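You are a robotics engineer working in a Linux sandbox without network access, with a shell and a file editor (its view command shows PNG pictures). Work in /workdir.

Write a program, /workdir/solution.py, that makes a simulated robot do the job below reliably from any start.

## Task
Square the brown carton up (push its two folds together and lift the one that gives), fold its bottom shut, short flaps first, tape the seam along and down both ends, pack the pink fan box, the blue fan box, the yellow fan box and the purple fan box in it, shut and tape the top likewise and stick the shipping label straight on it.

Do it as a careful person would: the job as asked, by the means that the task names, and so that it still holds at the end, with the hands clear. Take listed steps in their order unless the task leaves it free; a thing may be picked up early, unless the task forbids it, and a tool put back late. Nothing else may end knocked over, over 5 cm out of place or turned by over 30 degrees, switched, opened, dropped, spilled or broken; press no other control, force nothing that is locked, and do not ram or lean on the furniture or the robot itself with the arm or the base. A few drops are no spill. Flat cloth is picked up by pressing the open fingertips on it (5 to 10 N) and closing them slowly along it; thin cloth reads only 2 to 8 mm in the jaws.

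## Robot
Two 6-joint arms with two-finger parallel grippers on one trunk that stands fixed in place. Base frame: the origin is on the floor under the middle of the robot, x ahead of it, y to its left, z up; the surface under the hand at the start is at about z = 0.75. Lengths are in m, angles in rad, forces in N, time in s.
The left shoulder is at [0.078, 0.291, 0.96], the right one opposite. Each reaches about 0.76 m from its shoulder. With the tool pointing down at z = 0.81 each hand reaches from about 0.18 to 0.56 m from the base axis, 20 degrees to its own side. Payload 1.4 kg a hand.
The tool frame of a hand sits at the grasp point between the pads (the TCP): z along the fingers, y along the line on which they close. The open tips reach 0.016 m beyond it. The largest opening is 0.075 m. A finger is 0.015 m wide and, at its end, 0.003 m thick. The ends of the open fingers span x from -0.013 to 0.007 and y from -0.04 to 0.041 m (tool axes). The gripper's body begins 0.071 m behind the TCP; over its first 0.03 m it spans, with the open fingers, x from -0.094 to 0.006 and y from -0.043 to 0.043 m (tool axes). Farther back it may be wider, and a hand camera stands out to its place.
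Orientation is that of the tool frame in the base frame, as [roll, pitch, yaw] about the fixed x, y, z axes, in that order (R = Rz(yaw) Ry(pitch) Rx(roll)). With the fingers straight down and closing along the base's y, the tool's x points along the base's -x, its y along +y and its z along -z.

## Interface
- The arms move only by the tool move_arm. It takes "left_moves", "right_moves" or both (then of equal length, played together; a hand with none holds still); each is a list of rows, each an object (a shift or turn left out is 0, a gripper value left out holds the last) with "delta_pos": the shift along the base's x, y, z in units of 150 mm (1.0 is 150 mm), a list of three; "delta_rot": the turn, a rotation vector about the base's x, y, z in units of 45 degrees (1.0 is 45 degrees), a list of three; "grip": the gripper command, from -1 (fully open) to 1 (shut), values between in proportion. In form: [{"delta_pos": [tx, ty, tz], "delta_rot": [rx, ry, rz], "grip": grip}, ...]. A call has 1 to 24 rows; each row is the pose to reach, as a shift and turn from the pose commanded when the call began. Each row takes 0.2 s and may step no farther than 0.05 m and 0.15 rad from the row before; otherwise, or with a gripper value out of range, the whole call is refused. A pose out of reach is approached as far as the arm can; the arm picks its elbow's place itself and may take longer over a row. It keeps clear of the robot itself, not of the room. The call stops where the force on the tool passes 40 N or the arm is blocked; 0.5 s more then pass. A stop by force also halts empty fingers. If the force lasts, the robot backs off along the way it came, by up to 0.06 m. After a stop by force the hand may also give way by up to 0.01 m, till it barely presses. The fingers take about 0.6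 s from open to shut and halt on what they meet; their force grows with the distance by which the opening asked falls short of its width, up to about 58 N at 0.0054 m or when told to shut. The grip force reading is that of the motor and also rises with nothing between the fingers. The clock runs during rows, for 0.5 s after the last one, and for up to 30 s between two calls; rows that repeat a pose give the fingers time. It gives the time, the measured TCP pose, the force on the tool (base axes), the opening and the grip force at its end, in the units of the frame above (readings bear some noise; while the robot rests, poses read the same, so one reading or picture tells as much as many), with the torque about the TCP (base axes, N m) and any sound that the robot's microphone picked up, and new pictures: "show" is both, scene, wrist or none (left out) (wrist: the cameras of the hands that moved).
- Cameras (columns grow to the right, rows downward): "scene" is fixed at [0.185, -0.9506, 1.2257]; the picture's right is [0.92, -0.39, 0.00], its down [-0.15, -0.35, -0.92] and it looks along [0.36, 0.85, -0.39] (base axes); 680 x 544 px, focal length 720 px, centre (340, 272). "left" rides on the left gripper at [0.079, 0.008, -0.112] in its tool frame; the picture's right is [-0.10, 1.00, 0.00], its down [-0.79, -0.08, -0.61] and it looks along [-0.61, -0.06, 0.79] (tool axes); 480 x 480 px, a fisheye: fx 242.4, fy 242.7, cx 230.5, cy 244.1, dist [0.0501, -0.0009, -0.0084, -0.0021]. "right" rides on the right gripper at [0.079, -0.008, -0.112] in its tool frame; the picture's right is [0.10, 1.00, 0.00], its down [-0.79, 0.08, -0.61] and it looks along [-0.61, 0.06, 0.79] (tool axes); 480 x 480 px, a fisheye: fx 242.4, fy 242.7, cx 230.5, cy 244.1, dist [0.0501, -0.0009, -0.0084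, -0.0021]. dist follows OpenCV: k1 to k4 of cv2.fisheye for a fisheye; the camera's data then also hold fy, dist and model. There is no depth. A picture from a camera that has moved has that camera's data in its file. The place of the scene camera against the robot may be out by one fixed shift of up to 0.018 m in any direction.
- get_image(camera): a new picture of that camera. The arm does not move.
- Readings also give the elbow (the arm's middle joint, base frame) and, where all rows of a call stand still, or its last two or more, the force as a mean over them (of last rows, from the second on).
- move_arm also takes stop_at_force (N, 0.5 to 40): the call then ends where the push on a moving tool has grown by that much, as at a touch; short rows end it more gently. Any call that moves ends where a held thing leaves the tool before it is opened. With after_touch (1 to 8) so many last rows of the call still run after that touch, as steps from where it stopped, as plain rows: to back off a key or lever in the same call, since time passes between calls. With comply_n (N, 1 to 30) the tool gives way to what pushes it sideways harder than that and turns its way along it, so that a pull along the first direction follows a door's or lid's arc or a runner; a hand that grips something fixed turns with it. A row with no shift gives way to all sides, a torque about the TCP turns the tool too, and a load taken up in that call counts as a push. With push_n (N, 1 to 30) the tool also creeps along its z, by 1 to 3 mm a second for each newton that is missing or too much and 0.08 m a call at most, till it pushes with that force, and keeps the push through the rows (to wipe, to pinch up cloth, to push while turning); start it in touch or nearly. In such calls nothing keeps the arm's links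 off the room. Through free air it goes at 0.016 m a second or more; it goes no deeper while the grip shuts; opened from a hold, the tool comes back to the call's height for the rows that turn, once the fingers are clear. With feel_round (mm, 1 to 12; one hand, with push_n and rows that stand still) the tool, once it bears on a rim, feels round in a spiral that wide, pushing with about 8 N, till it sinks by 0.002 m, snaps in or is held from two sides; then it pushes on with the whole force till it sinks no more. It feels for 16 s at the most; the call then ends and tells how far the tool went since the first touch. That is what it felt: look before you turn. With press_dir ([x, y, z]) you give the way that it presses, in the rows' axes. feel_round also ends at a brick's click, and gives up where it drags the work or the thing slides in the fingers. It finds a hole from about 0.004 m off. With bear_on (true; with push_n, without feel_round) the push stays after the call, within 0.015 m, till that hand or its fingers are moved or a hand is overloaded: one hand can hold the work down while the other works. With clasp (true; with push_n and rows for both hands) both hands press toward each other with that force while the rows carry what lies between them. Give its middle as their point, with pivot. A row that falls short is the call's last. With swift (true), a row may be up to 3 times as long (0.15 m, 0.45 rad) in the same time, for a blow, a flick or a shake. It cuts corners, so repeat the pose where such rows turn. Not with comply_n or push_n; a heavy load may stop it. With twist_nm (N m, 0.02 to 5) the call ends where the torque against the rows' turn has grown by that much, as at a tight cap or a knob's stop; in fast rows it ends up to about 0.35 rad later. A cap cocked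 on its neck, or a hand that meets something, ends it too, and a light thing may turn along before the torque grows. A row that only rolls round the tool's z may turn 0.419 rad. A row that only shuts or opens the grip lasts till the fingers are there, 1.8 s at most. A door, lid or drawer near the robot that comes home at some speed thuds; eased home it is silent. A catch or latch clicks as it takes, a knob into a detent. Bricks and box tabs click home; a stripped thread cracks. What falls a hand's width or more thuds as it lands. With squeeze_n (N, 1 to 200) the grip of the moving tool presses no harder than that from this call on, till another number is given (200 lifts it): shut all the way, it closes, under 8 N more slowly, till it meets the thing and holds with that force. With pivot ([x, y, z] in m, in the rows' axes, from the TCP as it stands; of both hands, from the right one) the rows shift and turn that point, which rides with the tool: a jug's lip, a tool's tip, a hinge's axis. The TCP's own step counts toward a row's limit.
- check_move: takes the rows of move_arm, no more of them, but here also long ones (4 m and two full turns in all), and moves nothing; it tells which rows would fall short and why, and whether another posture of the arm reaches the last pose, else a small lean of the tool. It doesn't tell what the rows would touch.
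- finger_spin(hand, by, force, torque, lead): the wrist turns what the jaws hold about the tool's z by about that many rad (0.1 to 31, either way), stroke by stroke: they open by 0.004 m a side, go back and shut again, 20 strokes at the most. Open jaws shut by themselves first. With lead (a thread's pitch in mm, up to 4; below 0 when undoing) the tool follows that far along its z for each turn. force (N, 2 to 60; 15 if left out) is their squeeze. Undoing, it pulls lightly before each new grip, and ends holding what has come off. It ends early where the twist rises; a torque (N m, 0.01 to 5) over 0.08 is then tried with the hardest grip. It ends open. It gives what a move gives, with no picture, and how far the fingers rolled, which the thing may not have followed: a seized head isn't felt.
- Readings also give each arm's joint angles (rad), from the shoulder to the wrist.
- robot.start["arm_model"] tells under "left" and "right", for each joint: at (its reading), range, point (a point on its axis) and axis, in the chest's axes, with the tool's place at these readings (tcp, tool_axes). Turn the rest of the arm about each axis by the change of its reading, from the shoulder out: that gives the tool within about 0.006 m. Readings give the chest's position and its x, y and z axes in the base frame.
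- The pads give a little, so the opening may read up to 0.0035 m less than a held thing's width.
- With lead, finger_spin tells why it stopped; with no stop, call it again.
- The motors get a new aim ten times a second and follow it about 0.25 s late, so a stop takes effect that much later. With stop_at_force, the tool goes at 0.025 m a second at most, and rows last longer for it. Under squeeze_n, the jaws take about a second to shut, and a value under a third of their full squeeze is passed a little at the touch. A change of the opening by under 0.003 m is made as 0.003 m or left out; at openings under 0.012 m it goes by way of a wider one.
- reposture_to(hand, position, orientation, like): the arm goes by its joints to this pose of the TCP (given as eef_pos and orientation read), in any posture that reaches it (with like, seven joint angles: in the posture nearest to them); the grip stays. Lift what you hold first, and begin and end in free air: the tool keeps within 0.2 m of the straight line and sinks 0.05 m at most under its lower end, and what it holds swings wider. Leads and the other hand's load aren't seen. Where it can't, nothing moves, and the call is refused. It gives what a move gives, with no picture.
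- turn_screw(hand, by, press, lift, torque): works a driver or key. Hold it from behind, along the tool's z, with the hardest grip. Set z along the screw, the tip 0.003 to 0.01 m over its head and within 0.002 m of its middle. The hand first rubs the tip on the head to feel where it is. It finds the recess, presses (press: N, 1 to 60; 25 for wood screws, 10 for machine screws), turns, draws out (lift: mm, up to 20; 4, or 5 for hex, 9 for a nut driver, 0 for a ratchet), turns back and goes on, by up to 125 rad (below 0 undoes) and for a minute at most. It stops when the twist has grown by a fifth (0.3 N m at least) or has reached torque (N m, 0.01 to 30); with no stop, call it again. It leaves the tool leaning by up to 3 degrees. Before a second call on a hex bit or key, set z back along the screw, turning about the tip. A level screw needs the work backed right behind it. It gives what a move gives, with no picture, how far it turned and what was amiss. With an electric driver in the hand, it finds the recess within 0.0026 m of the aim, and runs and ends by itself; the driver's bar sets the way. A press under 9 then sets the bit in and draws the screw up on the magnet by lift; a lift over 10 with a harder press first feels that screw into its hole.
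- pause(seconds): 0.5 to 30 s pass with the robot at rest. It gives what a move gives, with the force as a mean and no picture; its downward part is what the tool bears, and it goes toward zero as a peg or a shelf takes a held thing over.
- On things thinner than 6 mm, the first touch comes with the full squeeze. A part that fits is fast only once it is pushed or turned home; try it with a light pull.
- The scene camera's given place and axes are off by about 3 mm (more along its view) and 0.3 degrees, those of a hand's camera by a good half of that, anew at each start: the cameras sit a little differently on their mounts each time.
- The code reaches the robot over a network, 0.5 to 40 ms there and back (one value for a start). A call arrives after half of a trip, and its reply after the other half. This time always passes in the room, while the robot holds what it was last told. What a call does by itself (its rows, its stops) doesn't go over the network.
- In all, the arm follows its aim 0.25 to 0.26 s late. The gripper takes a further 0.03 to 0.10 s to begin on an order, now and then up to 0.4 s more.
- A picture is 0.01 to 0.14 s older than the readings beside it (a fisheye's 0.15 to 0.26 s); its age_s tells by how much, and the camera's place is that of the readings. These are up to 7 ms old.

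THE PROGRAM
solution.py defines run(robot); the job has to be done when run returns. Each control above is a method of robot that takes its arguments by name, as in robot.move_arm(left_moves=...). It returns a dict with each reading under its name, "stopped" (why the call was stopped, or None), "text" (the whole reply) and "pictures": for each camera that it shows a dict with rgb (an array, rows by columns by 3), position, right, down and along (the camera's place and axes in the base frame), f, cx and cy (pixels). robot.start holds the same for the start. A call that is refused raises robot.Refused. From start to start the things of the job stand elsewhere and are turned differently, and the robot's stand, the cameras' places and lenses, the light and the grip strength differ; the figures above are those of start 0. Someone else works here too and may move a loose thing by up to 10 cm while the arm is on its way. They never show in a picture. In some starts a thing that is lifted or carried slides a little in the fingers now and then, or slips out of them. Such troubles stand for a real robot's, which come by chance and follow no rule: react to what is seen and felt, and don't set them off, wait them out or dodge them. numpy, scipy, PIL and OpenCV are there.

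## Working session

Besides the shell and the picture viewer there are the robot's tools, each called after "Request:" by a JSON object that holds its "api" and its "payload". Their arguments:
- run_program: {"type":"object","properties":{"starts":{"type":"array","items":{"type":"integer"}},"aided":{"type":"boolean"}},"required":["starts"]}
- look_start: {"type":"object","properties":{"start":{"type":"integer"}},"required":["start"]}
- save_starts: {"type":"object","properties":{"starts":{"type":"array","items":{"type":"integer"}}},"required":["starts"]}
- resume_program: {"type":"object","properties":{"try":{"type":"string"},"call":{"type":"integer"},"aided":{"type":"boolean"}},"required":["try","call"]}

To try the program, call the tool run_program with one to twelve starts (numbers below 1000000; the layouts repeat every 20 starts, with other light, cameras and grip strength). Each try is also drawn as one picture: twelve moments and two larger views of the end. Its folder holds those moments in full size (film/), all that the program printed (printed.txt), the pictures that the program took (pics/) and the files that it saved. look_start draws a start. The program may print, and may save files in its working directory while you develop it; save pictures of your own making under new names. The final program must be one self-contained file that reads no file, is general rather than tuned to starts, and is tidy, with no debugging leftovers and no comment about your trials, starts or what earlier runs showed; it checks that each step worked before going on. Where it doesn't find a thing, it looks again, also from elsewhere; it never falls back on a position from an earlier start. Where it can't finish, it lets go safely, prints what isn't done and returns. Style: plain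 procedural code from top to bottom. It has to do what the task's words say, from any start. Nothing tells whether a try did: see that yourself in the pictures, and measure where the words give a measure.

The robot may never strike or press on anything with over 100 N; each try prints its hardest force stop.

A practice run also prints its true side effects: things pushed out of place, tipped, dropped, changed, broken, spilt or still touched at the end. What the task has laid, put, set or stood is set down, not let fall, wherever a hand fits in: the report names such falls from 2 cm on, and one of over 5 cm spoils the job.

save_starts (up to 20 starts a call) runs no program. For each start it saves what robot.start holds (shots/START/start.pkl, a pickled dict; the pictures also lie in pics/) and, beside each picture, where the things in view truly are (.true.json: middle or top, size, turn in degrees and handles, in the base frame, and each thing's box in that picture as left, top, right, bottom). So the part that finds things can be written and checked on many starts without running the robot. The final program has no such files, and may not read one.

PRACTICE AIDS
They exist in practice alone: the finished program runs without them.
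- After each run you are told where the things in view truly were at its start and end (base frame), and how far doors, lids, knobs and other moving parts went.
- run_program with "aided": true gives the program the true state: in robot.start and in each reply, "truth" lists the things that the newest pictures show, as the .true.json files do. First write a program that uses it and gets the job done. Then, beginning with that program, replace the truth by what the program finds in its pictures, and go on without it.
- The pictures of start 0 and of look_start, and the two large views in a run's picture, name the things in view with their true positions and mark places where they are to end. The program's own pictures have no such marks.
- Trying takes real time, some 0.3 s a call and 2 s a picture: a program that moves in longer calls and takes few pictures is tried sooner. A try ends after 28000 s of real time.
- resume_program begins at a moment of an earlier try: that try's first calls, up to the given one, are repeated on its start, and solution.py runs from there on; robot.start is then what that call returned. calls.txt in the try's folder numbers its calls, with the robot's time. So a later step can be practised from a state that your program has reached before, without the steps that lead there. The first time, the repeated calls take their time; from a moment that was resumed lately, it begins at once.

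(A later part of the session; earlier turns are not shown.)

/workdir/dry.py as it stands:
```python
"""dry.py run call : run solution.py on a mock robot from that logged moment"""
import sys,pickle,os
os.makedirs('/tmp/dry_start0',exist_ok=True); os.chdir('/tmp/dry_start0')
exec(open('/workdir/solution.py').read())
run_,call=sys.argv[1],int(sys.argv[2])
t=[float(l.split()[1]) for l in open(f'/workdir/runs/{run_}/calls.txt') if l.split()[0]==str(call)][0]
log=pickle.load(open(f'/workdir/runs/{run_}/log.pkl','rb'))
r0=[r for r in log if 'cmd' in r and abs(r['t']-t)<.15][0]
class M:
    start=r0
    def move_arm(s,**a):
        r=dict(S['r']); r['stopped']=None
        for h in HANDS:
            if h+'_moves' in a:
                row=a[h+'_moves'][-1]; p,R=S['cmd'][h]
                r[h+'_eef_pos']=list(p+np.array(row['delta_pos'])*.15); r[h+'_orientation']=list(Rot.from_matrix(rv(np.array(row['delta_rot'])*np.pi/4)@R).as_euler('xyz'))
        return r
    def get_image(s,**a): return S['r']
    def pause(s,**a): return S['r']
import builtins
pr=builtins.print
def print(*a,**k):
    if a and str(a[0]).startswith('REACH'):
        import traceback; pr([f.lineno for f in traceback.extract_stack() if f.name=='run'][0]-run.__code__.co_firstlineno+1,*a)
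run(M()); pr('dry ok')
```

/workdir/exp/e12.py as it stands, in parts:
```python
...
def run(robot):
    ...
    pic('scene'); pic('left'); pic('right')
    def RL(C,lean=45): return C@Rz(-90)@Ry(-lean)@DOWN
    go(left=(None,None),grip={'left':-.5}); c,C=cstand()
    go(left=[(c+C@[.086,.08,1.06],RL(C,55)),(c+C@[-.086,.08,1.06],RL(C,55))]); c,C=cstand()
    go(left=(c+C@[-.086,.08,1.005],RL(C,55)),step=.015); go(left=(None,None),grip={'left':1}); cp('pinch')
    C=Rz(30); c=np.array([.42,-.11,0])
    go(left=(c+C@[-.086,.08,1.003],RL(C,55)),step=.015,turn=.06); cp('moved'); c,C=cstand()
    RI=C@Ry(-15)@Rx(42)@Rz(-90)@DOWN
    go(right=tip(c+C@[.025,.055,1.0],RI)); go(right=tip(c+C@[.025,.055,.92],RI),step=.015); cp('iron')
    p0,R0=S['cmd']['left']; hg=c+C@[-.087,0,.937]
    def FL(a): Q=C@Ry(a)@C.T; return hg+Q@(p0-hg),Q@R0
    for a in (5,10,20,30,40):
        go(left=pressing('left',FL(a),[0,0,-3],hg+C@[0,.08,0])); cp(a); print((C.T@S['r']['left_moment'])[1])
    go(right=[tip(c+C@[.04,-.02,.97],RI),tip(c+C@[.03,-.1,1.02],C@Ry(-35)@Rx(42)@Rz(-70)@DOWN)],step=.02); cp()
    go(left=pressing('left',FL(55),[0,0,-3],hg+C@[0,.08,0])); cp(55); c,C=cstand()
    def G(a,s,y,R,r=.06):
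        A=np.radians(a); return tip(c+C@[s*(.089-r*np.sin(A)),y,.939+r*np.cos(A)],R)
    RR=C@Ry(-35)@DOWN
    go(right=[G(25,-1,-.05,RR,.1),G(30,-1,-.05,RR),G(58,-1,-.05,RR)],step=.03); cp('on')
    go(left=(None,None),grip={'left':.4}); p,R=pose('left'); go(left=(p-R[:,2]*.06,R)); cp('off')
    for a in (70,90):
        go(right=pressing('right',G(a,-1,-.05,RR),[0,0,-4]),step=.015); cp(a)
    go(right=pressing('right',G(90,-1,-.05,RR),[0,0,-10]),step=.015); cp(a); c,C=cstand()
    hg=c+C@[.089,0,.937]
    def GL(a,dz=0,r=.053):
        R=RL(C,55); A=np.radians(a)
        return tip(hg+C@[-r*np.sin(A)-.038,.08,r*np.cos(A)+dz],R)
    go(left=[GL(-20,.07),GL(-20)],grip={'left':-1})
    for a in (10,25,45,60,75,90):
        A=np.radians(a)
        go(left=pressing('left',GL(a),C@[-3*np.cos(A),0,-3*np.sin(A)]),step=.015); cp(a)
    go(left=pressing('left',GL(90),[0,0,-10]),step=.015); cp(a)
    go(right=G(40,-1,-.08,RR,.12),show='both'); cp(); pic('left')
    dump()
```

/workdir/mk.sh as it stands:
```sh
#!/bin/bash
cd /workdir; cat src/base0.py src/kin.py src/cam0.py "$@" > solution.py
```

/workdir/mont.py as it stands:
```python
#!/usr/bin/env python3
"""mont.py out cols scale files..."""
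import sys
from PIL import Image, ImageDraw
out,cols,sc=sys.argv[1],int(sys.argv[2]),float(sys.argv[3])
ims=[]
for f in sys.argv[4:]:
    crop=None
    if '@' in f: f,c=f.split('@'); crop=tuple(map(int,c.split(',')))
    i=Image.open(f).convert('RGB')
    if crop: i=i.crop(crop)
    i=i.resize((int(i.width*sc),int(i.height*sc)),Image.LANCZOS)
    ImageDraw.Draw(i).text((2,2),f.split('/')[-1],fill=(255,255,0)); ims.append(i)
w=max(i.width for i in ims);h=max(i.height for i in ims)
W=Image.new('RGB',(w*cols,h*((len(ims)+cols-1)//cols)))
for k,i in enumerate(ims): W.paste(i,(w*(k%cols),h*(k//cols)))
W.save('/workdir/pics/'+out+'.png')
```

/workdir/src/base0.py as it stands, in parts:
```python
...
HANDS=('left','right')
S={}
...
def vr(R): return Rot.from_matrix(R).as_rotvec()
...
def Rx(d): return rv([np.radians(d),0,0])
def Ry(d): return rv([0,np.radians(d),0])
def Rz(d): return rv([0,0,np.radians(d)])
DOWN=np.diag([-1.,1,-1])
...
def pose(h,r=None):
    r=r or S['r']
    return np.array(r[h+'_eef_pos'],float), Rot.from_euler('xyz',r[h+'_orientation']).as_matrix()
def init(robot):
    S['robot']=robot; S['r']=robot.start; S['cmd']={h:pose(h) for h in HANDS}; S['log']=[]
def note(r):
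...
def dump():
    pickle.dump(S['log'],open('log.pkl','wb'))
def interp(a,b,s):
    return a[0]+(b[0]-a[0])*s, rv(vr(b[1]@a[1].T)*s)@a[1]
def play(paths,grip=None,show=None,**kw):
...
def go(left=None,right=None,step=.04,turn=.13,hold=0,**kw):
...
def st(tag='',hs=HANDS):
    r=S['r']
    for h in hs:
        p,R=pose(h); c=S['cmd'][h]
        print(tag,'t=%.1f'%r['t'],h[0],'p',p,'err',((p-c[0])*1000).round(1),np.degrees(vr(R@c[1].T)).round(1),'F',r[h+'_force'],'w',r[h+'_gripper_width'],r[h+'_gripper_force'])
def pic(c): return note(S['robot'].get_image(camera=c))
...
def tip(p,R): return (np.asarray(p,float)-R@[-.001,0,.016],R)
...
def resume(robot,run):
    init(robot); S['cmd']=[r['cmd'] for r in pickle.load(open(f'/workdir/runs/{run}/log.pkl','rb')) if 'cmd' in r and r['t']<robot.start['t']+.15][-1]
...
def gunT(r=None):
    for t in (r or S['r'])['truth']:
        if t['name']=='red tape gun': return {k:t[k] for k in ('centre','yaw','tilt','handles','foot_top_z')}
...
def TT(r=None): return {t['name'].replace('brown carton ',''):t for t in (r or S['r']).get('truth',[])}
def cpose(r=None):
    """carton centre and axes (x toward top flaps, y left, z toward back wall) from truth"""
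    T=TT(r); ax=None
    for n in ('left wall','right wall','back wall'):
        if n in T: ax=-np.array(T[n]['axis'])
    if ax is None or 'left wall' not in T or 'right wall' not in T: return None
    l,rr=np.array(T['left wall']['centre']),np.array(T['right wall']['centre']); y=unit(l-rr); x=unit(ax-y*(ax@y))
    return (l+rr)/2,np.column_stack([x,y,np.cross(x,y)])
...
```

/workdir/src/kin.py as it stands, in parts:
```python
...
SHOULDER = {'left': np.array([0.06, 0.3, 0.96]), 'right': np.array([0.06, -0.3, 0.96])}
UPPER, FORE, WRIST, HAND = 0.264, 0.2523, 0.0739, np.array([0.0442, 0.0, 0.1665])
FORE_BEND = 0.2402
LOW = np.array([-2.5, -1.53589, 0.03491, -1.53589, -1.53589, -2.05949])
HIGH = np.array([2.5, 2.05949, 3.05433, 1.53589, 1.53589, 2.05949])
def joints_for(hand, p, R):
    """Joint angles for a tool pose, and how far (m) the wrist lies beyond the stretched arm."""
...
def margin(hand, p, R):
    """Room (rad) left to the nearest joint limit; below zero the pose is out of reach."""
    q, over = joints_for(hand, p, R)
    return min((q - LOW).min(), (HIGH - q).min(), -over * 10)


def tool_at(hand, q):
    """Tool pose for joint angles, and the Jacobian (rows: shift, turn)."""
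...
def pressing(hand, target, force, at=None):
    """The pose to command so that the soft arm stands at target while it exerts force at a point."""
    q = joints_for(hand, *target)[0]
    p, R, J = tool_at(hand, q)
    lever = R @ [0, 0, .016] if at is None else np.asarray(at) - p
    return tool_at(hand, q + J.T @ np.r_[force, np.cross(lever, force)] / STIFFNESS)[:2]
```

Request:
{"api": "resume_program", "payload": {"try": "019_start7", "call": 95, "aided": true}}

```text
start 7: the program ran to its end; ended at 273 s after 33 calls; force stops 0; side effects: none; picture: runs/021_start7/film.png
truly, at the start (base frame, m): brown carton middle [0.376, -0.057, 0.752], turned -81.0 degrees; pink fan box middle [0.393, 0.149, 0.77], turned 171.0 degrees; brown carton inside top [0.332, -0.064, 0.838], turned -81.0 degrees; blue fan box middle [0.352, 0.269, 0.77], turned 172.0 degrees; yellow fan box middle [0.578, 0.168, 0.77], turned -1.0 degrees; purple fan box middle [0.614, -0.007, 0.77], turned -91.0 degrees; shipping label middle [0.702, -0.299, 0.825], turned -86.0 degrees; brown carton front bottom flap middle [0.283, -0.071, 0.752], turned to 0.0 degrees (shut 90.0, open 0.0); brown carton left bottom flap middle [0.281, -0.036, 0.759], turned to 0.0 degrees (shut 90.0, open 0.0); brown carton left wall middle [0.37, -0.022, 0.759], turned to 2.0 degrees (shut 90.0, open 0.0); brown carton back bottom flap middle [0.309, -0.239, 0.762], turned to 0.0 degrees (shut 90.0, open 0.0); brown carton back wall middle [0.402, -0.225, 0.762], turned to 178.0 degrees (shut 90.0, open 0.0); brown carton left top flap middle [0.459, -0.009, 0.759], turned to 0.0 degrees (shut 90.0, open 0.0); brown carton front top flap middle [0.468, -0.043, 0.752],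 turned to 0.0 degrees (shut 90.0, open 0.0); brown carton right bottom flap middle [0.318, -0.273, 0.755], turned to -0.0 degrees (shut 90.0, open 0.0); brown carton right wall middle [0.407, -0.26, 0.755], turned to 2.0 degrees (shut 90.0, open 0.0)
truly, at the end (base frame, m): brown carton middle [0.348, -0.102, 0.886], turned -91.0 degrees; pink fan box middle [0.393, 0.153, 0.77], turned 174.0 degrees; brown carton inside top [0.435, -0.103, 0.931], turned -91.0 degrees; blue fan box middle [0.352, 0.269, 0.77], turned 172.0 degrees; purple fan box middle [0.634, 0.027, 0.77], turned -85.0 degrees; shipping label middle [0.702, -0.299, 0.825], turned -86.0 degrees; brown carton left bottom flap middle [0.434, -0.027, 0.942], turned to 77.8 degrees (shut 90.0, open 0.0); brown carton left wall middle [0.437, 0.015, 0.886], turned to 87.8 degrees (shut 90.0, open 0.0); brown carton right bottom flap middle [0.435, -0.186, 0.942], turned to 77.9 degrees (shut 90.0, open 0.0); brown carton front bottom flap middle [0.349, -0.102, 0.98], turned to 0.9 degrees (shut 90.0, open 0.0); brown carton back bottom flap middle [0.522, -0.111, 0.98], turned to -0.9 degrees (shut 90.0, open 0.0); brown carton right wall middle [0.433, -0.228, 0.886], turned to 87.8 degrees (shut 90.0, open 0.0); brown carton left top flap middle [0.437, 0.015, 0.797], turned to 0.5 degrees (shut 90.0, open 0.0); brown carton back wall middle [0.521, -0.111, 0.886], turned to 92.2 degrees (shut 90.0, open 0.0); brown carton front top flap middle [0.349, -0.102, 0.793], turned to 1.6 degrees (shut 90.0, open 0.0); brown carton back top flap middle [0.521, -0.111, 0.793], turned to 0.2 degrees (shut 90.0, open 0.0)
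truly, parts that move: brown carton front bottom flap turns from 90 (shut) to 0 (open) degrees: 0 at the start, -8.8 to 13.4 on the way, 0.9 at the end; brown carton left bottom flap turns from 90 (shut) to 0 (open) degrees: 0 at the start, 0 to 78.8 on the way, 77.8 at the end; brown carton left wall turns from 90 (shut) to 0 (open) degrees: 2 at the start, 2 to 90 on the way, 87.8 at the end; brown carton back bottom flap turns from 90 (shut) to 0 (open) degrees: 0 at the start, -1 to 4.1 on the way, -0.9 at the end; brown carton back wall turns from 90 (shut) to 0 (open) degrees: 178 at the start, 90 to 178 on the way, 92.2 at the end; brown carton left top flap turns from 90 (shut) to 0 (open) degrees: 0 at the start, 0 to 0.5 on the way, 0.5 at the end; brown carton front top flap turns from 90 (shut) to 0 (open) degrees: 0 at the start, -12.6 to 4.4 on the way, 1.6 at the end; brown carton right bottom flap turns from 90 (shut) to 0 (open) degrees: -0 at the start, -0 to 120.1 on the way, 77.9 at the end
-8 lb=77 lw=89 rb=78 rw=89 [1.2, 11.5, 7.0] [-4.2, -9.0, 5.0] 
-0.30482661861962024
20 t=249 [ 0.476 -0.034  0.886] [90.  0. 43.] bw=90 fb=4 ft=-5 lb=77 lw=90 rb=77 rw=90 [0.9, 10.4, 10.3] [-4.4, -9.2, 4.7] 
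-0.5880325790146019
30 t=250 [ 0.485 -0.048  0.886] [90.  0. 42.] bw=90 fb=11 ft=-3 lb=77 lw=90 rb=78 rw=90 [0.7, 10.3, 10.2] [-3.4, -6.8, 4.1] 
-0.869758798542498
40 t=251 [ 0.492 -0.053  0.886] [90.  0. 40.] bw=90 fb=12 ft=-3 lb=77 lw=90 rb=78 rw=90 [-5.6, 13.6, 14.3] [-4.6, -5.9, 3.8] 
-1.4987308748797998
 t=254 [ 0.487 -0.088  0.891] [90. -2. 35.] bt=-2 bw=90 fb=12 ft=2 lb=78 lw=90 rb=78 rw=90 [1.6, 3.3, 8.9] [-4.4, 0.8, -0.7] 
55 t=255 [ 0.49  -0.093  0.886] [90.  0. 32.] bt=2 bw=90 fb=13 lb=78 lw=90 rb=78 rw=90 [0.4, 3.0, 15.3] [-3.4, 0.1, 0.4] 
on t=258 [ 0.473 -0.112  0.888] [90. -1. 24.] bw=90 fb=13 ft=4 lb=79 lw=90 rb=79 rw=90 [1.4, 2.0, 10.9] [-1.3, 0.3, -0.7] 
STOP stopped in row 3 (left hand): the held thing left the tool; the commanded pose is now the measured one
off t=260 [ 0.438 -0.103  0.886] [90.  0.  0.] bw=92 lb=78 lw=88 rb=78 rw=88 [0.2, -0.5, -0.5] [-0.8, -0.1, -0.2] 
70 t=261 [ 0.438 -0.103  0.886] [90.  0.  0.] bw=92 lb=78 lw=88 rb=81 rw=88 [-0.7, -0.7, 0.0] [0.5, -0.1, 0.8] 
90 t=262 [ 0.438 -0.103  0.886] [90.  0.  0.] bw=92 lb=78 lw=88 rb=100 rw=88 [-0.4, 0.0, -0.6] [-0.3, 0.1, 2.6] 
90 t=263 [ 0.436 -0.103  0.886] [90.  0. -0.] bw=92 ft=2 lb=78 lw=88 rb=120 rw=88 [-0.2, -0.6, 0.6] [0.2, 0.3, 1.0] 
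REACH left 6 9 (array([-0.4185,  0.9621,  0.2402,  1.4174, -0.8478,  0.9166]), np.float64(0.010014108069838212))
10 t=267 [ 0.436 -0.103  0.886] [90.  0. -0.] bw=92 ft=2 lb=78 lw=88 rb=120 rw=88 [3.6, -0.4, 1.0] [0.4, 0.7, 1.8] 
25 t=268 [ 0.436 -0.103  0.886] [90.  0. -0.] bw=92 ft=2 lb=78 lw=88 rb=120 rw=88 [4.3, -1.2, 0.8] [-0.5, 1.6, 1.7] 
45 t=269 [ 0.436 -0.103  0.886] [90.  0. -0.] bw=92 ft=2 lb=78 lw=88 rb=120 rw=88 [1.8, -0.7, -0.5] [-0.5, 0.3, 2.3] 
60 t=269 [ 0.436 -0.103  0.886] [90.  0. -0.] bw=92 ft=2 lb=78 lw=88 rb=120 rw=88 [0.9, -1.2, 1.7] [-0.9, 0.9, 2.0] 
75 t=270 [ 0.436 -0.103  0.886] [90.  0. -0.] bw=92 ft=2 lb=78 lw=88 rb=120 rw=88 [2.1, -0.6, 0.0] [-0.6, 0.4, 2.1] 
90 t=271 [ 0.436 -0.103  0.886] [90.  0. -0.] bw=92 ft=2 lb=78 lw=88 rb=120 rw=88 [1.6, -0.6, 1.0] [0.2, 0.9, 1.1] 
90 t=272 [ 0.436 -0.103  0.886] [90.  0. -0.] bw=92 ft=2 lb=78 lw=88 rb=120 rw=88 [-1.9, 1.3, -0.8] [-0.1, 0.5, 1.9] 
 t=273 [ 0.435 -0.107  0.886] [90.  0. -1.] bw=92 ft=2 lb=78 lw=88 rb=78 rw=88 [-0.6, 0.7, -0.1] [1.6, 1.1, 1.0]
```

```bash
cd /workdir; cat > src/plan.py <<'EOF'
# ---- clearance: the arms are sets of balls, everything else is a set of blocks ----
FINGER = np.array([(x, t / 2, z, t / 2 + .001)
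                   for z, x0, t in ((.013, -.01, .004), (0, -.01, .008), (-.015, -.014, .011),
                                    (-.03, -.022, .015), (-.045, -.04, .019), (-.062, -.083, .022))
                   for x in np.linspace(x0, .007 - t / 2, 2 + int(-x0 / .025))])
BODY = np.array([(x, y, -.082, .012) for x in (-.07, -.044, -.018) for y in (-.032, .032)]
                + [(-.044, 0, z, .031) for z in (-.105, -.135, -.1665)]
                + [(x, 0, -.118, .01) for x in (0, .025, .05)] + [(.088, 0, -.122, .022)])
UP = np.array([0, 0, 1.])


def arm_shape(hand, q, opening, load=None):
    """Balls (x, y, z, radius) of the load, fingers, hand, forearm and upper arm for each row of joint angles."""
    yaw, lift, elbow, pitch, swing, roll = np.atleast_2d(q).T[:, :, None]
    out = np.cos(yaw) * [1, 0, 0] + np.sin(yaw) * [0, 1, 0]
    side = np.cross(UP, out)

    def way(a):
        return np.sin(a) * out + np.cos(a) * UP
    p1 = SHOULDER[hand] + .02 * out
    p3 = p1 + UPPER * way(lift) + FORE * way(lift + elbow - FORE_BEND)
    ahead = way(lift + elbow + pitch)
    x0 = np.cross(side, ahead)
    z = np.cos(swing) * ahead + np.sin(swing) * side
    x = np.cos(roll) * x0 + np.sin(roll) * np.cross(z, x0)
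    own = np.vstack([np.zeros((0, 4)) if load is None else load]
                    + [(FINGER + [0, opening / 2, 0, 0]) * [1, s, 1, 1] for s in (-1, 1)] + [BODY])
    wrist = p3 + WRIST * ahead
    links = [wrist - .05 * x0, wrist - .04 * ahead - .02 * x0, p3]
    links += [p3 - s * way(lift + elbow) for s in np.linspace(.045, .245, 6)]
    links += [p1 + s * way(lift) for s in np.linspace(UPPER, 0, 7)] + [p1 - .02 * out - .05 * UP]
    at = np.concatenate([wrist[:, None] + (own[:, :3] + HAND) @ np.stack([x, np.cross(z, x), z], 1), np.stack(links, 1)], 1)
    radius = np.r_[own[:, 3], .033, .03, .037, [.033] * 6, [.038] * 7, .045]
    return np.concatenate([at, np.broadcast_to(radius[:, None], at.shape[:2] + (1,))], 2)


def block(centre, R, size):
    return np.asarray(centre, float), R, np.asarray(size) / 2


FIXED = [block([0, 0, .835], np.eye(3), [.33, .86, .07]), block([-.04, 0, 1.2], np.eye(3), [.08, .08, .8]),
         block([.6, 0, .7], np.eye(3), [1, 3, .1])]


def gap_to_blocks(balls, blocks):
    gap = np.full(balls.shape[:-2], 1.)
    for centre, R, half in blocks:
        d = np.abs((balls[..., :3] - centre) @ R) - half
        gap = np.minimum(gap, (np.linalg.norm(np.maximum(d, 0), axis=-1) + np.minimum(d.max(-1), 0) - balls[..., 3]).min(-1))
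    return gap


def gap_between(a, b):
    d = (a[..., :3] ** 2).sum(-1)[..., :, None] + (b[..., :3] ** 2).sum(-1)[..., None, :] - 2 * a[..., :3] @ np.swapaxes(b[..., :3], -1, -2)
    return (np.sqrt(np.maximum(d, 0)) - a[..., :, None, 3] - b[..., None, :, 3]).min((-1, -2))


def other(hand):
    return 'left' if hand == 'right' else 'right'


def shape_now(hand):
    return arm_shape(hand, joints_for(hand, *pose(hand))[0], S['r'][hand + '_gripper_width'], S['load'][hand])


def clearance(hand, q, blocks, opening=None, neighbour=None):
    """Smallest gap between the arm and the blocks, the robot's own parts and the other arm."""
    balls = arm_shape(hand, q, S['r'][hand + '_gripper_width'] if opening is None else opening, S['load'][hand])
    neighbour = shape_now(other(hand)) if neighbour is None else neighbour
    return np.min([gap_to_blocks(balls[:, :-2], FIXED + blocks), gap_between(balls, neighbour),
                   gap_between(balls[:, :-17], balls[:, -8:]), gap_between(balls[:, :-24], balls[:, -14:-8]) + .01,
                   gap_between(balls[:, -18:-17], balls[:, -14:-8]) + .015], axis=0)


SWEEP = np.array([.4, .4, .35, .25, .2, .12])


def route(hand, goal, blocks, opening=None, room=.02):
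    """A clear way from the commanded pose to goal, as joint angles; None if there is none."""
    a, b = joints_for(hand, *S['cmd'][hand])[0], joints_for(hand, *goal)[0]
    neighbour = shape_now(other(hand))
    ends = clearance(hand, np.array([a, b]), blocks, opening, neighbour)

    def sample(stops):
        s = np.r_[0, np.cumsum(np.linalg.norm(np.diff(stops, axis=0) * SWEEP, axis=1))]
        t = np.linspace(0, s[-1], int(s[-1] / .015) + 2)
        return np.column_stack([np.interp(t, s, j) for j in np.transpose(stops)]), t

    def clear(stops):
        q, t = sample(stops)
        need = np.minimum(room, np.minimum(ends[0] + .15 * t, ends[1] + .15 * t[::-1]) - .004)
        return all((clearance(hand, q[k::4], blocks, opening, neighbour) > need[k::4]).all() for k in (1, 3, 0, 2) if k < len(q))
    chance = np.random.default_rng(0)
    if clear([a, b]):
        return sample([a, b])[0]
    sides = [[[a]], [[b]]]
    for n in range(1500):
        mine, theirs = sides[n % 2], sides[1 - n % 2]
        way = mine[int(len(mine) * chance.random() ** 2)]
        q = np.clip(way[-1] + chance.normal(0, chance.choice([.02, .05, .09]), 6) / SWEEP, LOW + [0, 0, .5, .05, .15, .05], HIGH - [0, 0, .1, .05, .15, .05])
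        if clear([way[-1], q]) if False else False:
            pass
EOF
python3 - <<'EOF'
s=open('/workdir/src/plan.py').read()
s=s[:s.index('def route(')]+'''def route(hand, goal, blocks, opening=None, room=.02):
    """A clear way from the commanded pose to goal, as rows of joint angles; None if there is none."""
    ends = np.array([joints_for(hand, *S['cmd'][hand])[0], joints_for(hand, *goal)[0]])
    neighbour = shape_now(other(hand))
    at_ends = clearance(hand, ends, blocks, opening, neighbour)

    def line(a, b):
        return np.linspace(a, b, int(np.linalg.norm((b - a) * SWEEP) / .015) + 2)

    def clear(a, b):
        q = line(a, b)
        away = np.linalg.norm((q[:, None] - ends) * SWEEP, axis=2)
        need = np.minimum(room, (at_ends + .15 * away).min(1) - .004)
        return (clearance(hand, q, blocks, opening, neighbour) > need).all()
    if clear(*ends):
        return line(*ends)
    chance = np.random.default_rng(0)
    trees, found = [[[ends[0]]], [[ends[1]]]], []
    for n in range(1500):
        mine, theirs = trees[n % 2], trees[1 - n % 2]
        way = mine[int(len(mine) * chance.random() ** 2)]
        q = way[-1] + (ends[1 - n % 2] - way[-1]) * chance.random() * .5 + chance.normal(0, chance.choice([.02, .05, .09]), 6) / SWEEP
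        q = np.clip(q, LOW + [0, 0, .5, .05, .15, .05], HIGH - [0, 0, .1, .05, .15, .05])
        if clear(way[-1], q):
            mine.append(way + [q])
            for rest in sorted(theirs, key=lambda w: np.linalg.norm((w[-1] - q) * SWEEP))[:3]:
                if clear(q, rest[-1]):
                    found.append((mine[-1] + rest[::-1])[::1 - 2 * (n % 2)])
        if len(found) > 12:
            break
    if not found:
        return None
    best = min(found, key=lambda w: np.linalg.norm(np.diff(w, axis=0) * SWEEP, axis=1).sum())
    return np.vstack([line(a, b)[1:] for a, b in zip(best, best[1:])])


def travel(hand, goal, blocks, step=.04, **options):
    """Moves a hand through free air to goal."""
    grip = options.get('grip', {}).get(hand)
    opening = max(S['r'][hand + '_gripper_width'], 0 if grip is None else (1 - grip) * .0375)
    q = route(hand, goal, blocks, opening)
    if q is None or margin(hand, *goal) < 0:
        raise RuntimeError('no way for the %s hand %s %s' % (hand, joints_for(hand, *goal), clearance(hand, joints_for(hand, *goal)[0], blocks)))
    fine = [tool_at(hand, a + (b - a) * s)[:2] for a, b in zip(q, q[1:]) for s in (0, .33, .67)] + [goal]
    rows, last = [], S['cmd'][hand]
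    for now, then in zip(fine, fine[1:]):
        if np.linalg.norm(then[0] - last[0]) > step or np.linalg.norm(vr(then[1] @ last[1].T)) > step * 3.5:
            rows.append(now)
            last = now
    return play({hand: rows + [goal]}, **options)


def standing_blocks(c, C, hinge, near=0, far=0, short=0):
    """The standing carton with its upper flaps folded in by these angles."""
    c = np.array([c[0], c[1], 0])
    blocks = [block(c + [0, 0, (hinge + .75) / 2], C, [.177, .247, hinge - .75])]
    for turn, half, width, angle in ((180, .087, .244, near), (0, .087, .244, far), (90, .122, .165, short), (-90, .122, .165, short)):
        Q = C @ Rz(turn)
        blocks.append(block(c + Q @ ([half, 0, hinge] + Ry(-angle) @ [0, 0, .043]), Q @ Ry(-angle), [.004, width, .086]))
    return blocks
'''
open('/workdir/src/plan.py','w').write(s)
EOF
sed -i 's#src/cam0.py#src/cam0.py src/plan.py#' mk.sh; sed -i "s/S\['log'\]=\[\]/S['log']=[]; S['load']={h:None for h in HANDS}/" src/base0.py
python3 - <<'EOF'
s=open('/workdir/exp/e12.py').read()
s=s.replace("go(right=tip(c+C@[.025,.055,1.0],RI));","travel('right',tip(c+C@[.025,.045,.975],RI),standing_blocks(c,C,.937,0,0,78));")
s=s.replace("go(right=[G(25,-1,-.05,RR,.1),G(30,-1,-.05,RR),G(58,-1,-.05,RR)],step=.03)","travel('right',G(30,-1,-.05,RR),standing_blocks(c,C,.937,55,0,88)); go(right=G(58,-1,-.05,RR),step=.015)")
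s=s.replace("go(left=[GL(-20,.07),GL(-20)],grip={'left':-1})","travel('left',GL(-20,.06),standing_blocks(c,C,.937,90,0,90),grip={'left':-1}); go(left=GL(-20),step=.02)")
s=s.replace("go(right=[tip(c+C@[.04,-.02,.97],RI),tip(c+C@[.03,-.1,1.02],C@Ry(-35)@Rx(42)@Rz(-70)@DOWN)],step=.02)","go(right=tip(c+C@[.04,.02,.96],RI),step=.02); travel('right',tip(c+C@[-.09,-.06,1.03],C@Ry(-40)@DOWN),standing_blocks(c,C,.937,40,0,85))")
open('/workdir/exp/e12.py','w').write(s)
EOF
./mk.sh exp/e12.py; time python3 dry.py 019_start7 95; tail -34 runs/021_start7/calls.txt | head -10
```

```text
dry ok
95 235.9 s move_arm
96 235.9 s get_image
97 235.9 s get_image
98 236.0 s get_image
99 236.9 s move_arm
100 238.8 s move_arm
101 240.2 s move_arm
102 241.3 s move_arm
103 242.2 s move_arm
104 245.1 s move_arm
real	0m1.458s
user	0m1.378s
sys	0m0.172s
```

```bash
cd /workdir; python3 - <<'EOF'
s=open('/workdir/src/base0.py').read()
s=s[:s.index('def cp(')]+'''def I(v,k=1): return ','.join('%.0f'%(x*k) for x in np.ravel(v))
def cp(tag=''):
    c=cpose(); T=TT()
    print(tag,'#%d'%len(S['log']),*( (I(c[0],1000),I(Rot.from_matrix(c[1]).as_euler('yxz',degrees=True))) if c else ('unseen',)),' '.join('%s%.0f'%(''.join(w[0] for w in n.split()[:2]),t['now']) for n,t in sorted(T.items()) if 'now' in t and abs(t['now'])>3.5 and n not in ('back wall','right wall')),'F',I(S['r']['left_force']),I(S['r']['right_force']),S['r'].get('sound',''))
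def cstand():
    cc,CC=cpose(); yaw=np.degrees(np.arctan2(-CC[0,1],CC[1,1])); return np.array([cc[0],cc[1],0]),Rz(yaw)
'''
open('/workdir/src/base0.py','w').write(s)
EOF
./mk.sh exp/e12.py
```

```text
(no output)
```

Request:
{"api": "resume_program", "payload": {"try": "019_start7", "call": 95, "aided": true}}

```text
start 7: the program ran to its end; ended at 278 s after 36 calls; force stops 0; side effects: ec carton left bottom is still touched; ec carton back bottom is still touched; picture: runs/022_start7/film.png
truly, at the start (base frame, m): brown carton middle [0.376, -0.057, 0.752], turned -81.0 degrees; pink fan box middle [0.393, 0.149, 0.77], turned 171.0 degrees; brown carton inside top [0.332, -0.064, 0.838], turned -81.0 degrees; blue fan box middle [0.352, 0.269, 0.77], turned 172.0 degrees; yellow fan box middle [0.578, 0.168, 0.77], turned -1.0 degrees; purple fan box middle [0.614, -0.007, 0.77], turned -91.0 degrees; shipping label middle [0.702, -0.299, 0.825], turned -86.0 degrees; brown carton front bottom flap middle [0.283, -0.071, 0.752], turned to 0.0 degrees (shut 90.0, open 0.0); brown carton left bottom flap middle [0.281, -0.036, 0.759], turned to 0.0 degrees (shut 90.0, open 0.0); brown carton left wall middle [0.37, -0.022, 0.759], turned to 2.0 degrees (shut 90.0, open 0.0); brown carton back bottom flap middle [0.309, -0.239, 0.762], turned to 0.0 degrees (shut 90.0, open 0.0); brown carton back wall middle [0.402, -0.225, 0.762], turned to 178.0 degrees (shut 90.0, open 0.0); brown carton left top flap middle [0.459, -0.009, 0.759], turned to 0.0 degrees (shut 90.0, open 0.0); brown carton front top flap middle [0.468, -0.043, 0.752], turned to 0.0 degrees (shut 90.0, open 0.0); brown carton right bottom flap middle [0.318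, -0.273, 0.755], turned to -0.0 degrees (shut 90.0, open 0.0); brown carton right wall middle [0.407, -0.26, 0.755], turned to 2.0 degrees (shut 90.0, open 0.0)
truly, at the end (base frame, m): brown carton middle [0.301, -0.165, 0.886], turned -58.0 degrees; brown carton inside top [0.374, -0.119, 0.931], turned -58.0 degrees; blue fan box middle [0.352, 0.269, 0.77], turned 172.0 degrees; purple fan box middle [0.614, -0.007, 0.77], turned -91.0 degrees; shipping label middle [0.702, -0.299, 0.825], turned -86.0 degrees; brown carton left bottom flap middle [0.329, -0.049, 0.908], turned to 125.0 degrees (shut 90.0, open 0.0); brown carton left wall middle [0.312, -0.018, 0.886], turned to 87.7 degrees (shut 90.0, open 0.0); brown carton right bottom flap middle [0.419, -0.187, 0.935], turned to 87.5 degrees (shut 90.0, open 0.0); brown carton back wall middle [0.451, -0.078, 0.886], turned to 92.3 degrees (shut 90.0, open 0.0); brown carton back bottom flap middle [0.45, -0.079, 0.98], turned to 1.6 degrees (shut 90.0, open 0.0); brown carton front bottom flap middle [0.33, -0.146, 0.963], turned to 52.8 degrees (shut 90.0, open 0.0); brown carton left top flap middle [0.312, -0.018, 0.796], turned to 0.2 degrees (shut 90.0, open 0.0); brown carton right wall middle [0.441, -0.225, 0.886], turned to 87.7 degrees (shut 90.0, open 0.0); brown carton back top flap middle [0.453, -0.077, 0.793], turned to -2.2 degrees (shut 90.0, open 0.0); brown carton front top flap middle [0.303, -0.163, 0.793], turned to 3.5 degrees (shut 90.0, open 0.0); brown carton right top flap middle [0.441, -0.225, 0.797], turned to -0.1 degrees (shut 90.0, open 0.0)
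truly, parts that move: brown carton front bottom flap turns from 90 (shut) to 0 (open) degrees: 0 at the start, -2.7 to 90.3 on the way, 52.8 at the end; brown carton left bottom flap turns from 90 (shut) to 0 (open) degrees: 0 at the start, 0 to 125 on the way, 125 at the end; brown carton left wall turns from 90 (shut) to 0 (open) degrees: 2 at the start, 2 to 88.5 on the way, 87.7 at the end; brown carton back bottom flap turns from 90 (shut) to 0 (open) degrees: 0 at the start, -1.5 to 8.8 on the way, 1.6 at the end; brown carton back wall turns from 90 (shut) to 0 (open) degrees: 178 at the start, 91.5 to 178 on the way, 92.3 at the end; brown carton left top flap turns from 90 (shut) to 0 (open) degrees: 0 at the start, 0 to 0.2 on the way, 0.2 at the end; brown carton front top flap turns from 90 (shut) to 0 (open) degrees: 0 at the start, -5.5 to 9.4 on the way, 3.5 at the end; brown carton right bottom flap turns from 90 (shut) to 0 (open) degrees: -0 at the start, -0 to 104.5 on the way, 87.5 at the end
pinch #7 386,-119,890 88,0,22 lb78 lw88 rb78 F 0,0,-0 0,1,0 
moved #8 401,-124,887 90,-0,26 lb78 lw88 rb78 F 2,-1,2 0,1,0 
iron #10 403,-123,886 90,0,26 lb93 lw88 rb104 F 0,-0,1 -0,-0,3 
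5 #11 403,-123,886 90,0,26 lb93 lw88 rb104 F -1,-2,4 0,0,4 
-0.03663715000944644
10 #12 403,-123,886 90,0,26 fb6 lb93 lw88 rb104 F -4,2,3 0,-0,3 
-0.13058908004486883
20 #13 403,-123,886 90,0,26 fb15 lb93 lw88 rb104 F -3,3,5 1,-1,3 
-0.22339225285715072
30 #14 403,-123,886 90,0,26 fb25 lb93 lw88 rb104 F -1,3,8 -0,-2,4 
-0.20172997379221497
40 #15 403,-123,886 90,0,26 fb36 lb93 lw88 rb104 F -2,3,8 1,-1,4 
-0.1356764334616341
 #17 403,-123,886 90,0,26 fb36 lb88 lw88 rb83 F -2,3,8 2,0,1 
55 #18 401,-126,886 90,0,26 fb51 lb89 lw88 rb86 F -1,4,8 0,0,0 
on #20 401,-126,886 90,0,26 fb51 lb89 lw88 rb86 F 1,2,7 -2,-0,3 
off #22 414,-114,886 90,0,25 fb42 lb89 lw88 rb84 F 1,-1,-0 -2,-1,4 
70 #23 414,-114,886 90,0,25 fb52 lb89 lw88 rb86 F 0,-2,-0 -1,0,7 
90 #24 421,-110,886 90,0,25 bt7 fb56 ft-6 lb89 lw88 rb86 F 4,0,-2 -4,-1,14 
90 #25 421,-110,886 90,0,25 bt7 fb57 ft-5 lb89 lw88 rb86 F 2,-1,-2 -3,-1,18 
10 #28 403,-116,886 90,0,27 bb5 fb90 ft5 lb90 lw88 rb90 F -0,2,0 -1,0,11 
25 #29 401,-116,886 90,0,27 bb6 fb90 ft5 lb90 lw88 rb90 F 4,2,2 -2,-1,12 
45 #30 400,-118,886 90,0,27 bb7 fb90 ft6 lb90 lw88 rb90 F 5,1,3 -2,-0,12 
60 #31 399,-118,886 90,0,27 bb8 fb90 ft6 lb90 lw88 rb90 F 2,4,4 -1,-1,13 
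75 #32 399,-119,886 90,0,27 bb9 fb90 ft7 lb90 lw88 rb90 F 3,3,4 -2,-1,13 
90 #33 398,-119,886 90,0,27 bb9 fb90 ft7 lb90 lw88 rb90 F 4,2,5 -1,0,13 
90 #34 394,-120,886 90,0,28 bb6 bt-4 fb90 ft9 lb103 lw88 rb90 F 6,0,7 -3,0,14 
 #35 376,-122,886 90,0,32 fb53 lb125 lw88 rb88 F 2,0,5 -2,-1,-1
```

```bash
cd /workdir; cat > lg.py <<'EOF'
import sys
for f in ('base0','kin','cam0'): exec(open(f'/workdir/src/{f}.py').read())
import glob
run=glob.glob(f'/workdir/runs/{sys.argv[1]}*')[0]
log=pickle.load(open(run+'/log.pkl','rb'))
for i in range(int(sys.argv[2]),min(len(log),int(sys.argv[3]))+1):
    r=log[i-1]
    if 'cmd' not in r: continue
    S['r']=r; c,C=cstand(); o=[]
    for h in HANDS:
        p,R=pose(h); pc,Rc=r['cmd'][h]
        o+=[h[0],'tip',I(C.T@(p+R@[0,0,.016]-c),1000),'cmd-',I(C.T@(pc-p),1000),'rot',I(C.T@vr(Rc@R.T),57.3),'F',I(C.T@r[h+'_force']),'w',I(r[h+'_gripper_width'],1000),' ']
    print(i,*o)
EOF
python3 lg.py 022 7 35; ./mont.py g 4 0.8 runs/022_start7/film/0{7,8,9}*.png runs/022_start7/film/10*; python3 - <<'EOF'
import glob,subprocess
f=sorted(glob.glob('/workdir/runs/022_start7/film/*'))
subprocess.run(['/workdir/mont.py','g','4','0.8']+[x+'@100,0,520,400' for x in f[7:11]])
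EOF
```

```text
7 l tip -86,67,997 cmd- 11,1,-2 rot 1,1,2 F 0,-0,-0 w 3   r tip -83,-161,1026 cmd- -1,-1,0 rot -0,-0,0 F 0,1,0 w 1  
8 l tip -83,66,998 cmd- 15,-1,-4 rot 1,0,3 F 1,-2,2 w 3   r tip -107,-143,1026 cmd- -1,-1,0 rot -0,-0,0 F 1,1,0 w 1  
9 l tip -83,66,997 cmd- 14,-1,-3 rot 1,0,3 F -0,1,2 w 3   r tip 25,44,977 cmd- 0,2,-1 rot 0,0,0 F 0,-1,0 w 1  
10 l tip -83,66,997 cmd- 13,-1,-3 rot 1,1,3 F 0,-0,1 w 3   r tip 29,50,937 cmd- -5,5,-16 rot 0,3,0 F -0,-0,3 w 1  
11 l tip -78,66,996 cmd- 13,10,-26 rot 5,2,3 F -2,-2,4 w 3   r tip 30,50,937 cmd- -6,5,-16 rot 0,3,1 F 0,-0,4 w 1  
12 l tip -73,66,996 cmd- 13,10,-27 rot 6,2,3 F -2,4,3 w 3   r tip 29,50,937 cmd- -6,5,-16 rot 0,3,0 F 0,-0,3 w 1  
13 l tip -63,65,995 cmd- 13,9,-30 rot 6,2,3 F -2,4,5 w 3   r tip 30,51,937 cmd- -6,5,-16 rot 0,3,0 F 0,-1,3 w 1  
14 l tip -54,65,991 cmd- 12,7,-32 rot 7,2,3 F 0,3,8 w 3   r tip 30,51,937 cmd- -6,5,-16 rot 0,3,0 F -1,-1,4 w 1  
15 l tip -46,64,986 cmd- 11,7,-34 rot 7,1,2 F -0,4,8 w 3   r tip 30,51,937 cmd- -6,5,-16 rot 0,3,0 F 0,-1,4 w 1  
16 l tip -45,64,985 cmd- 10,7,-34 rot 7,1,2 F 1,3,8 w 3   r tip 37,23,962 cmd- 1,-2,-2 rot -1,0,0 F -2,1,-1 w 1  
17 l tip -45,64,985 cmd- 10,7,-34 rot 7,1,2 F -0,3,8 w 3   r tip -93,-59,1030 cmd- 0,-1,-0 rot -0,0,-0 F 2,-1,1 w 1  
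18 l tip -34,64,975 cmd- 8,6,-36 rot 7,0,2 F 1,4,8 w 3   r tip -90,-56,1030 cmd- 0,-1,-0 rot -0,0,-0 F 0,0,0 w 1  
19 l tip -34,64,974 cmd- 8,6,-36 rot 7,0,2 F 1,2,8 w 3   r tip -61,-50,993 cmd- 1,-0,-3 rot -0,1,-0 F -1,-1,0 w 1  
20 l tip -33,64,974 cmd- 8,6,-35 rot 7,0,2 F 2,2,7 w 3   r tip -40,-50,974 cmd- 1,0,-4 rot -0,0,-0 F -2,0,3 w 1  
21 l tip -38,64,961 cmd- 10,6,-22 rot 6,1,3 F -0,0,4 w 23   r tip -41,-50,976 cmd- 0,0,-6 rot -0,1,-0 F 0,0,0 w 1  
22 l tip -39,106,977 cmd- 11,2,5 rot 2,1,1 F 0,-1,-0 w 23   r tip -52,-57,977 cmd- -2,-0,-6 rot -0,1,-0 F -2,-0,4 w 1  
23 l tip -39,106,977 cmd- 11,2,5 rot 2,1,1 F -0,-2,-0 w 23   r tip -47,-58,967 cmd- -15,2,-23 rot 0,6,-0 F -1,1,7 w 1  
24 l tip -40,106,973 cmd- 5,1,8 rot 1,2,-0 F 3,-1,-2 w 23   r tip -45,-58,963 cmd- -23,3,-40 rot 1,9,-0 F -4,1,14 w 1  
25 l tip -40,106,972 cmd- 5,1,9 rot 1,2,-0 F 1,-2,-2 w 23   r tip -46,-57,961 cmd- -46,5,-57 rot 1,15,-0 F -3,0,18 w 1  
26 l tip 70,80,1046 cmd- 12,-0,0 rot 0,1,3 F -1,1,-0 w 75   r tip -39,-57,941 cmd- -41,5,-38 rot 1,12,-0 F 1,-0,8 w 1  
27 l tip 71,82,988 cmd- 12,-1,-2 rot 1,1,3 F 0,-0,1 w 75   r tip -37,-58,941 cmd- -41,5,-38 rot 1,12,-0 F 0,0,7 w 1  
28 l tip 49,81,979 cmd- -7,-2,2 rot 1,4,-0 F 1,2,0 w 75   r tip -38,-58,939 cmd- -38,5,-36 rot 1,11,-0 F -1,1,11 w 1  
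29 l tip 47,80,978 cmd- -15,2,-6 rot 2,5,-1 F 4,-0,2 w 75   r tip -37,-58,939 cmd- -37,5,-37 rot 1,11,-0 F -2,0,12 w 1  
30 l tip 46,79,975 cmd- -24,7,-19 rot 4,7,-2 F 5,-1,3 w 75   r tip -37,-58,939 cmd- -36,5,-36 rot 1,11,-0 F -2,1,12 w 1  
31 l tip 46,77,970 cmd- -27,11,-27 rot 6,8,-2 F 4,3,4 w 75   r tip -37,-58,939 cmd- -35,5,-36 rot 1,10,-0 F -1,-0,13 w 1  
32 l tip 46,76,964 cmd- -28,15,-35 rot 7,9,-2 F 4,2,4 w 75   r tip -38,-57,939 cmd- -34,5,-36 rot 1,10,-0 F -2,0,13 w 1  
33 l tip 48,73,954 cmd- -26,17,-38 rot 8,9,-2 F 5,0,5 w 75   r tip -37,-58,939 cmd- -34,5,-36 rot 1,10,-0 F -1,1,13 w 1  
34 l tip 51,82,929 cmd- -34,43,-58 rot 14,11,-1 F 5,-2,7 w 75   r tip -37,-58,938 cmd- -30,5,-36 rot 1,10,-0 F -3,2,14 w 1  
35 l tip 54,83,915 cmd- -13,34,-44 rot 11,6,1 F 2,-1,5 w 75   r tip 20,-91,1031 cmd- 1,-1,-1 rot -0,0,0 F -2,0,-1 w 1  
```

View /workdir/pics/g.png

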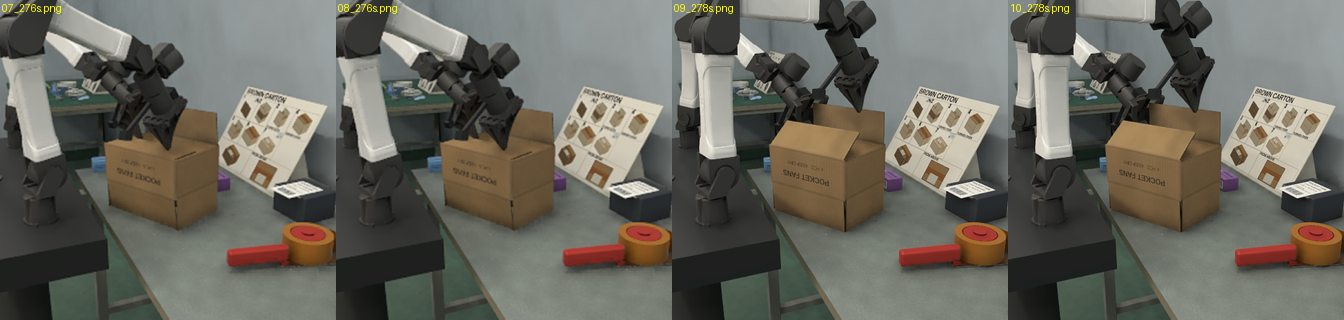

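```bash
cd /workdir; cat > exp/e13.py <<'EOF'
def run(robot):
    resume(robot,'022_start7'); S['cmd']['left']=pose('left')
    pic('scene'); pic('left'); pic('right')
    def RL(C,lean=45): return C@Rz(-90)@Ry(-lean)@DOWN
    c,C=cstand(); hg=c+C@[.087,0,.937]
    def GL(a,roll,w,r=.053):
        R=C@Ry(-roll)@C.T@RL(C,55); A=np.radians(a)
        return tip(hg+C@[-r*np.sin(A),.08,r*np.cos(A)]-R[:,1]*w/2,R)
    go(left=GL(0,0,0),step=.02,grip={'left':0}); go(left=(None,None),grip={'left':1}); cp()
    for a in (15,30,45,55): go(left=GL(a,a,0)); cp(a)
    A=np.radians(55)
    for w,roll in ((.02,40),(.04,25),(.06,12),(.075,0)):
        go(left=pressing('left',GL(55,roll,w),C@[-2.5*np.cos(A),0,-2.5*np.sin(A)]),grip={'left':1-2*w/.075}); cp(w)
    for a in (70,80,90):
        A=np.radians(a)
        go(left=pressing('left',GL(a,0,.075),C@[-3*np.cos(A),0,-3*np.sin(A)]),step=.015); cp(a)
    go(left=pressing('left',GL(90,0,.075),[0,0,-12]),step=.015); cp(a)
    p,R=pose('right'); go(right=[(p,R),(p+C@[-.03,-.05,.08],R)],show='both'); cp(); pic('left'); st()
    travel('right',(np.array([.40,-.45,.93]),DOWN),standing_blocks(c,C,.937,90,90,90),grip={'right':-1},show='wrist'); print(gunT()); cp()
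    dump()
EOF
./mk.sh exp/e13.py; python3 dry.py 022_start7 122
```

```text
dry ok
```

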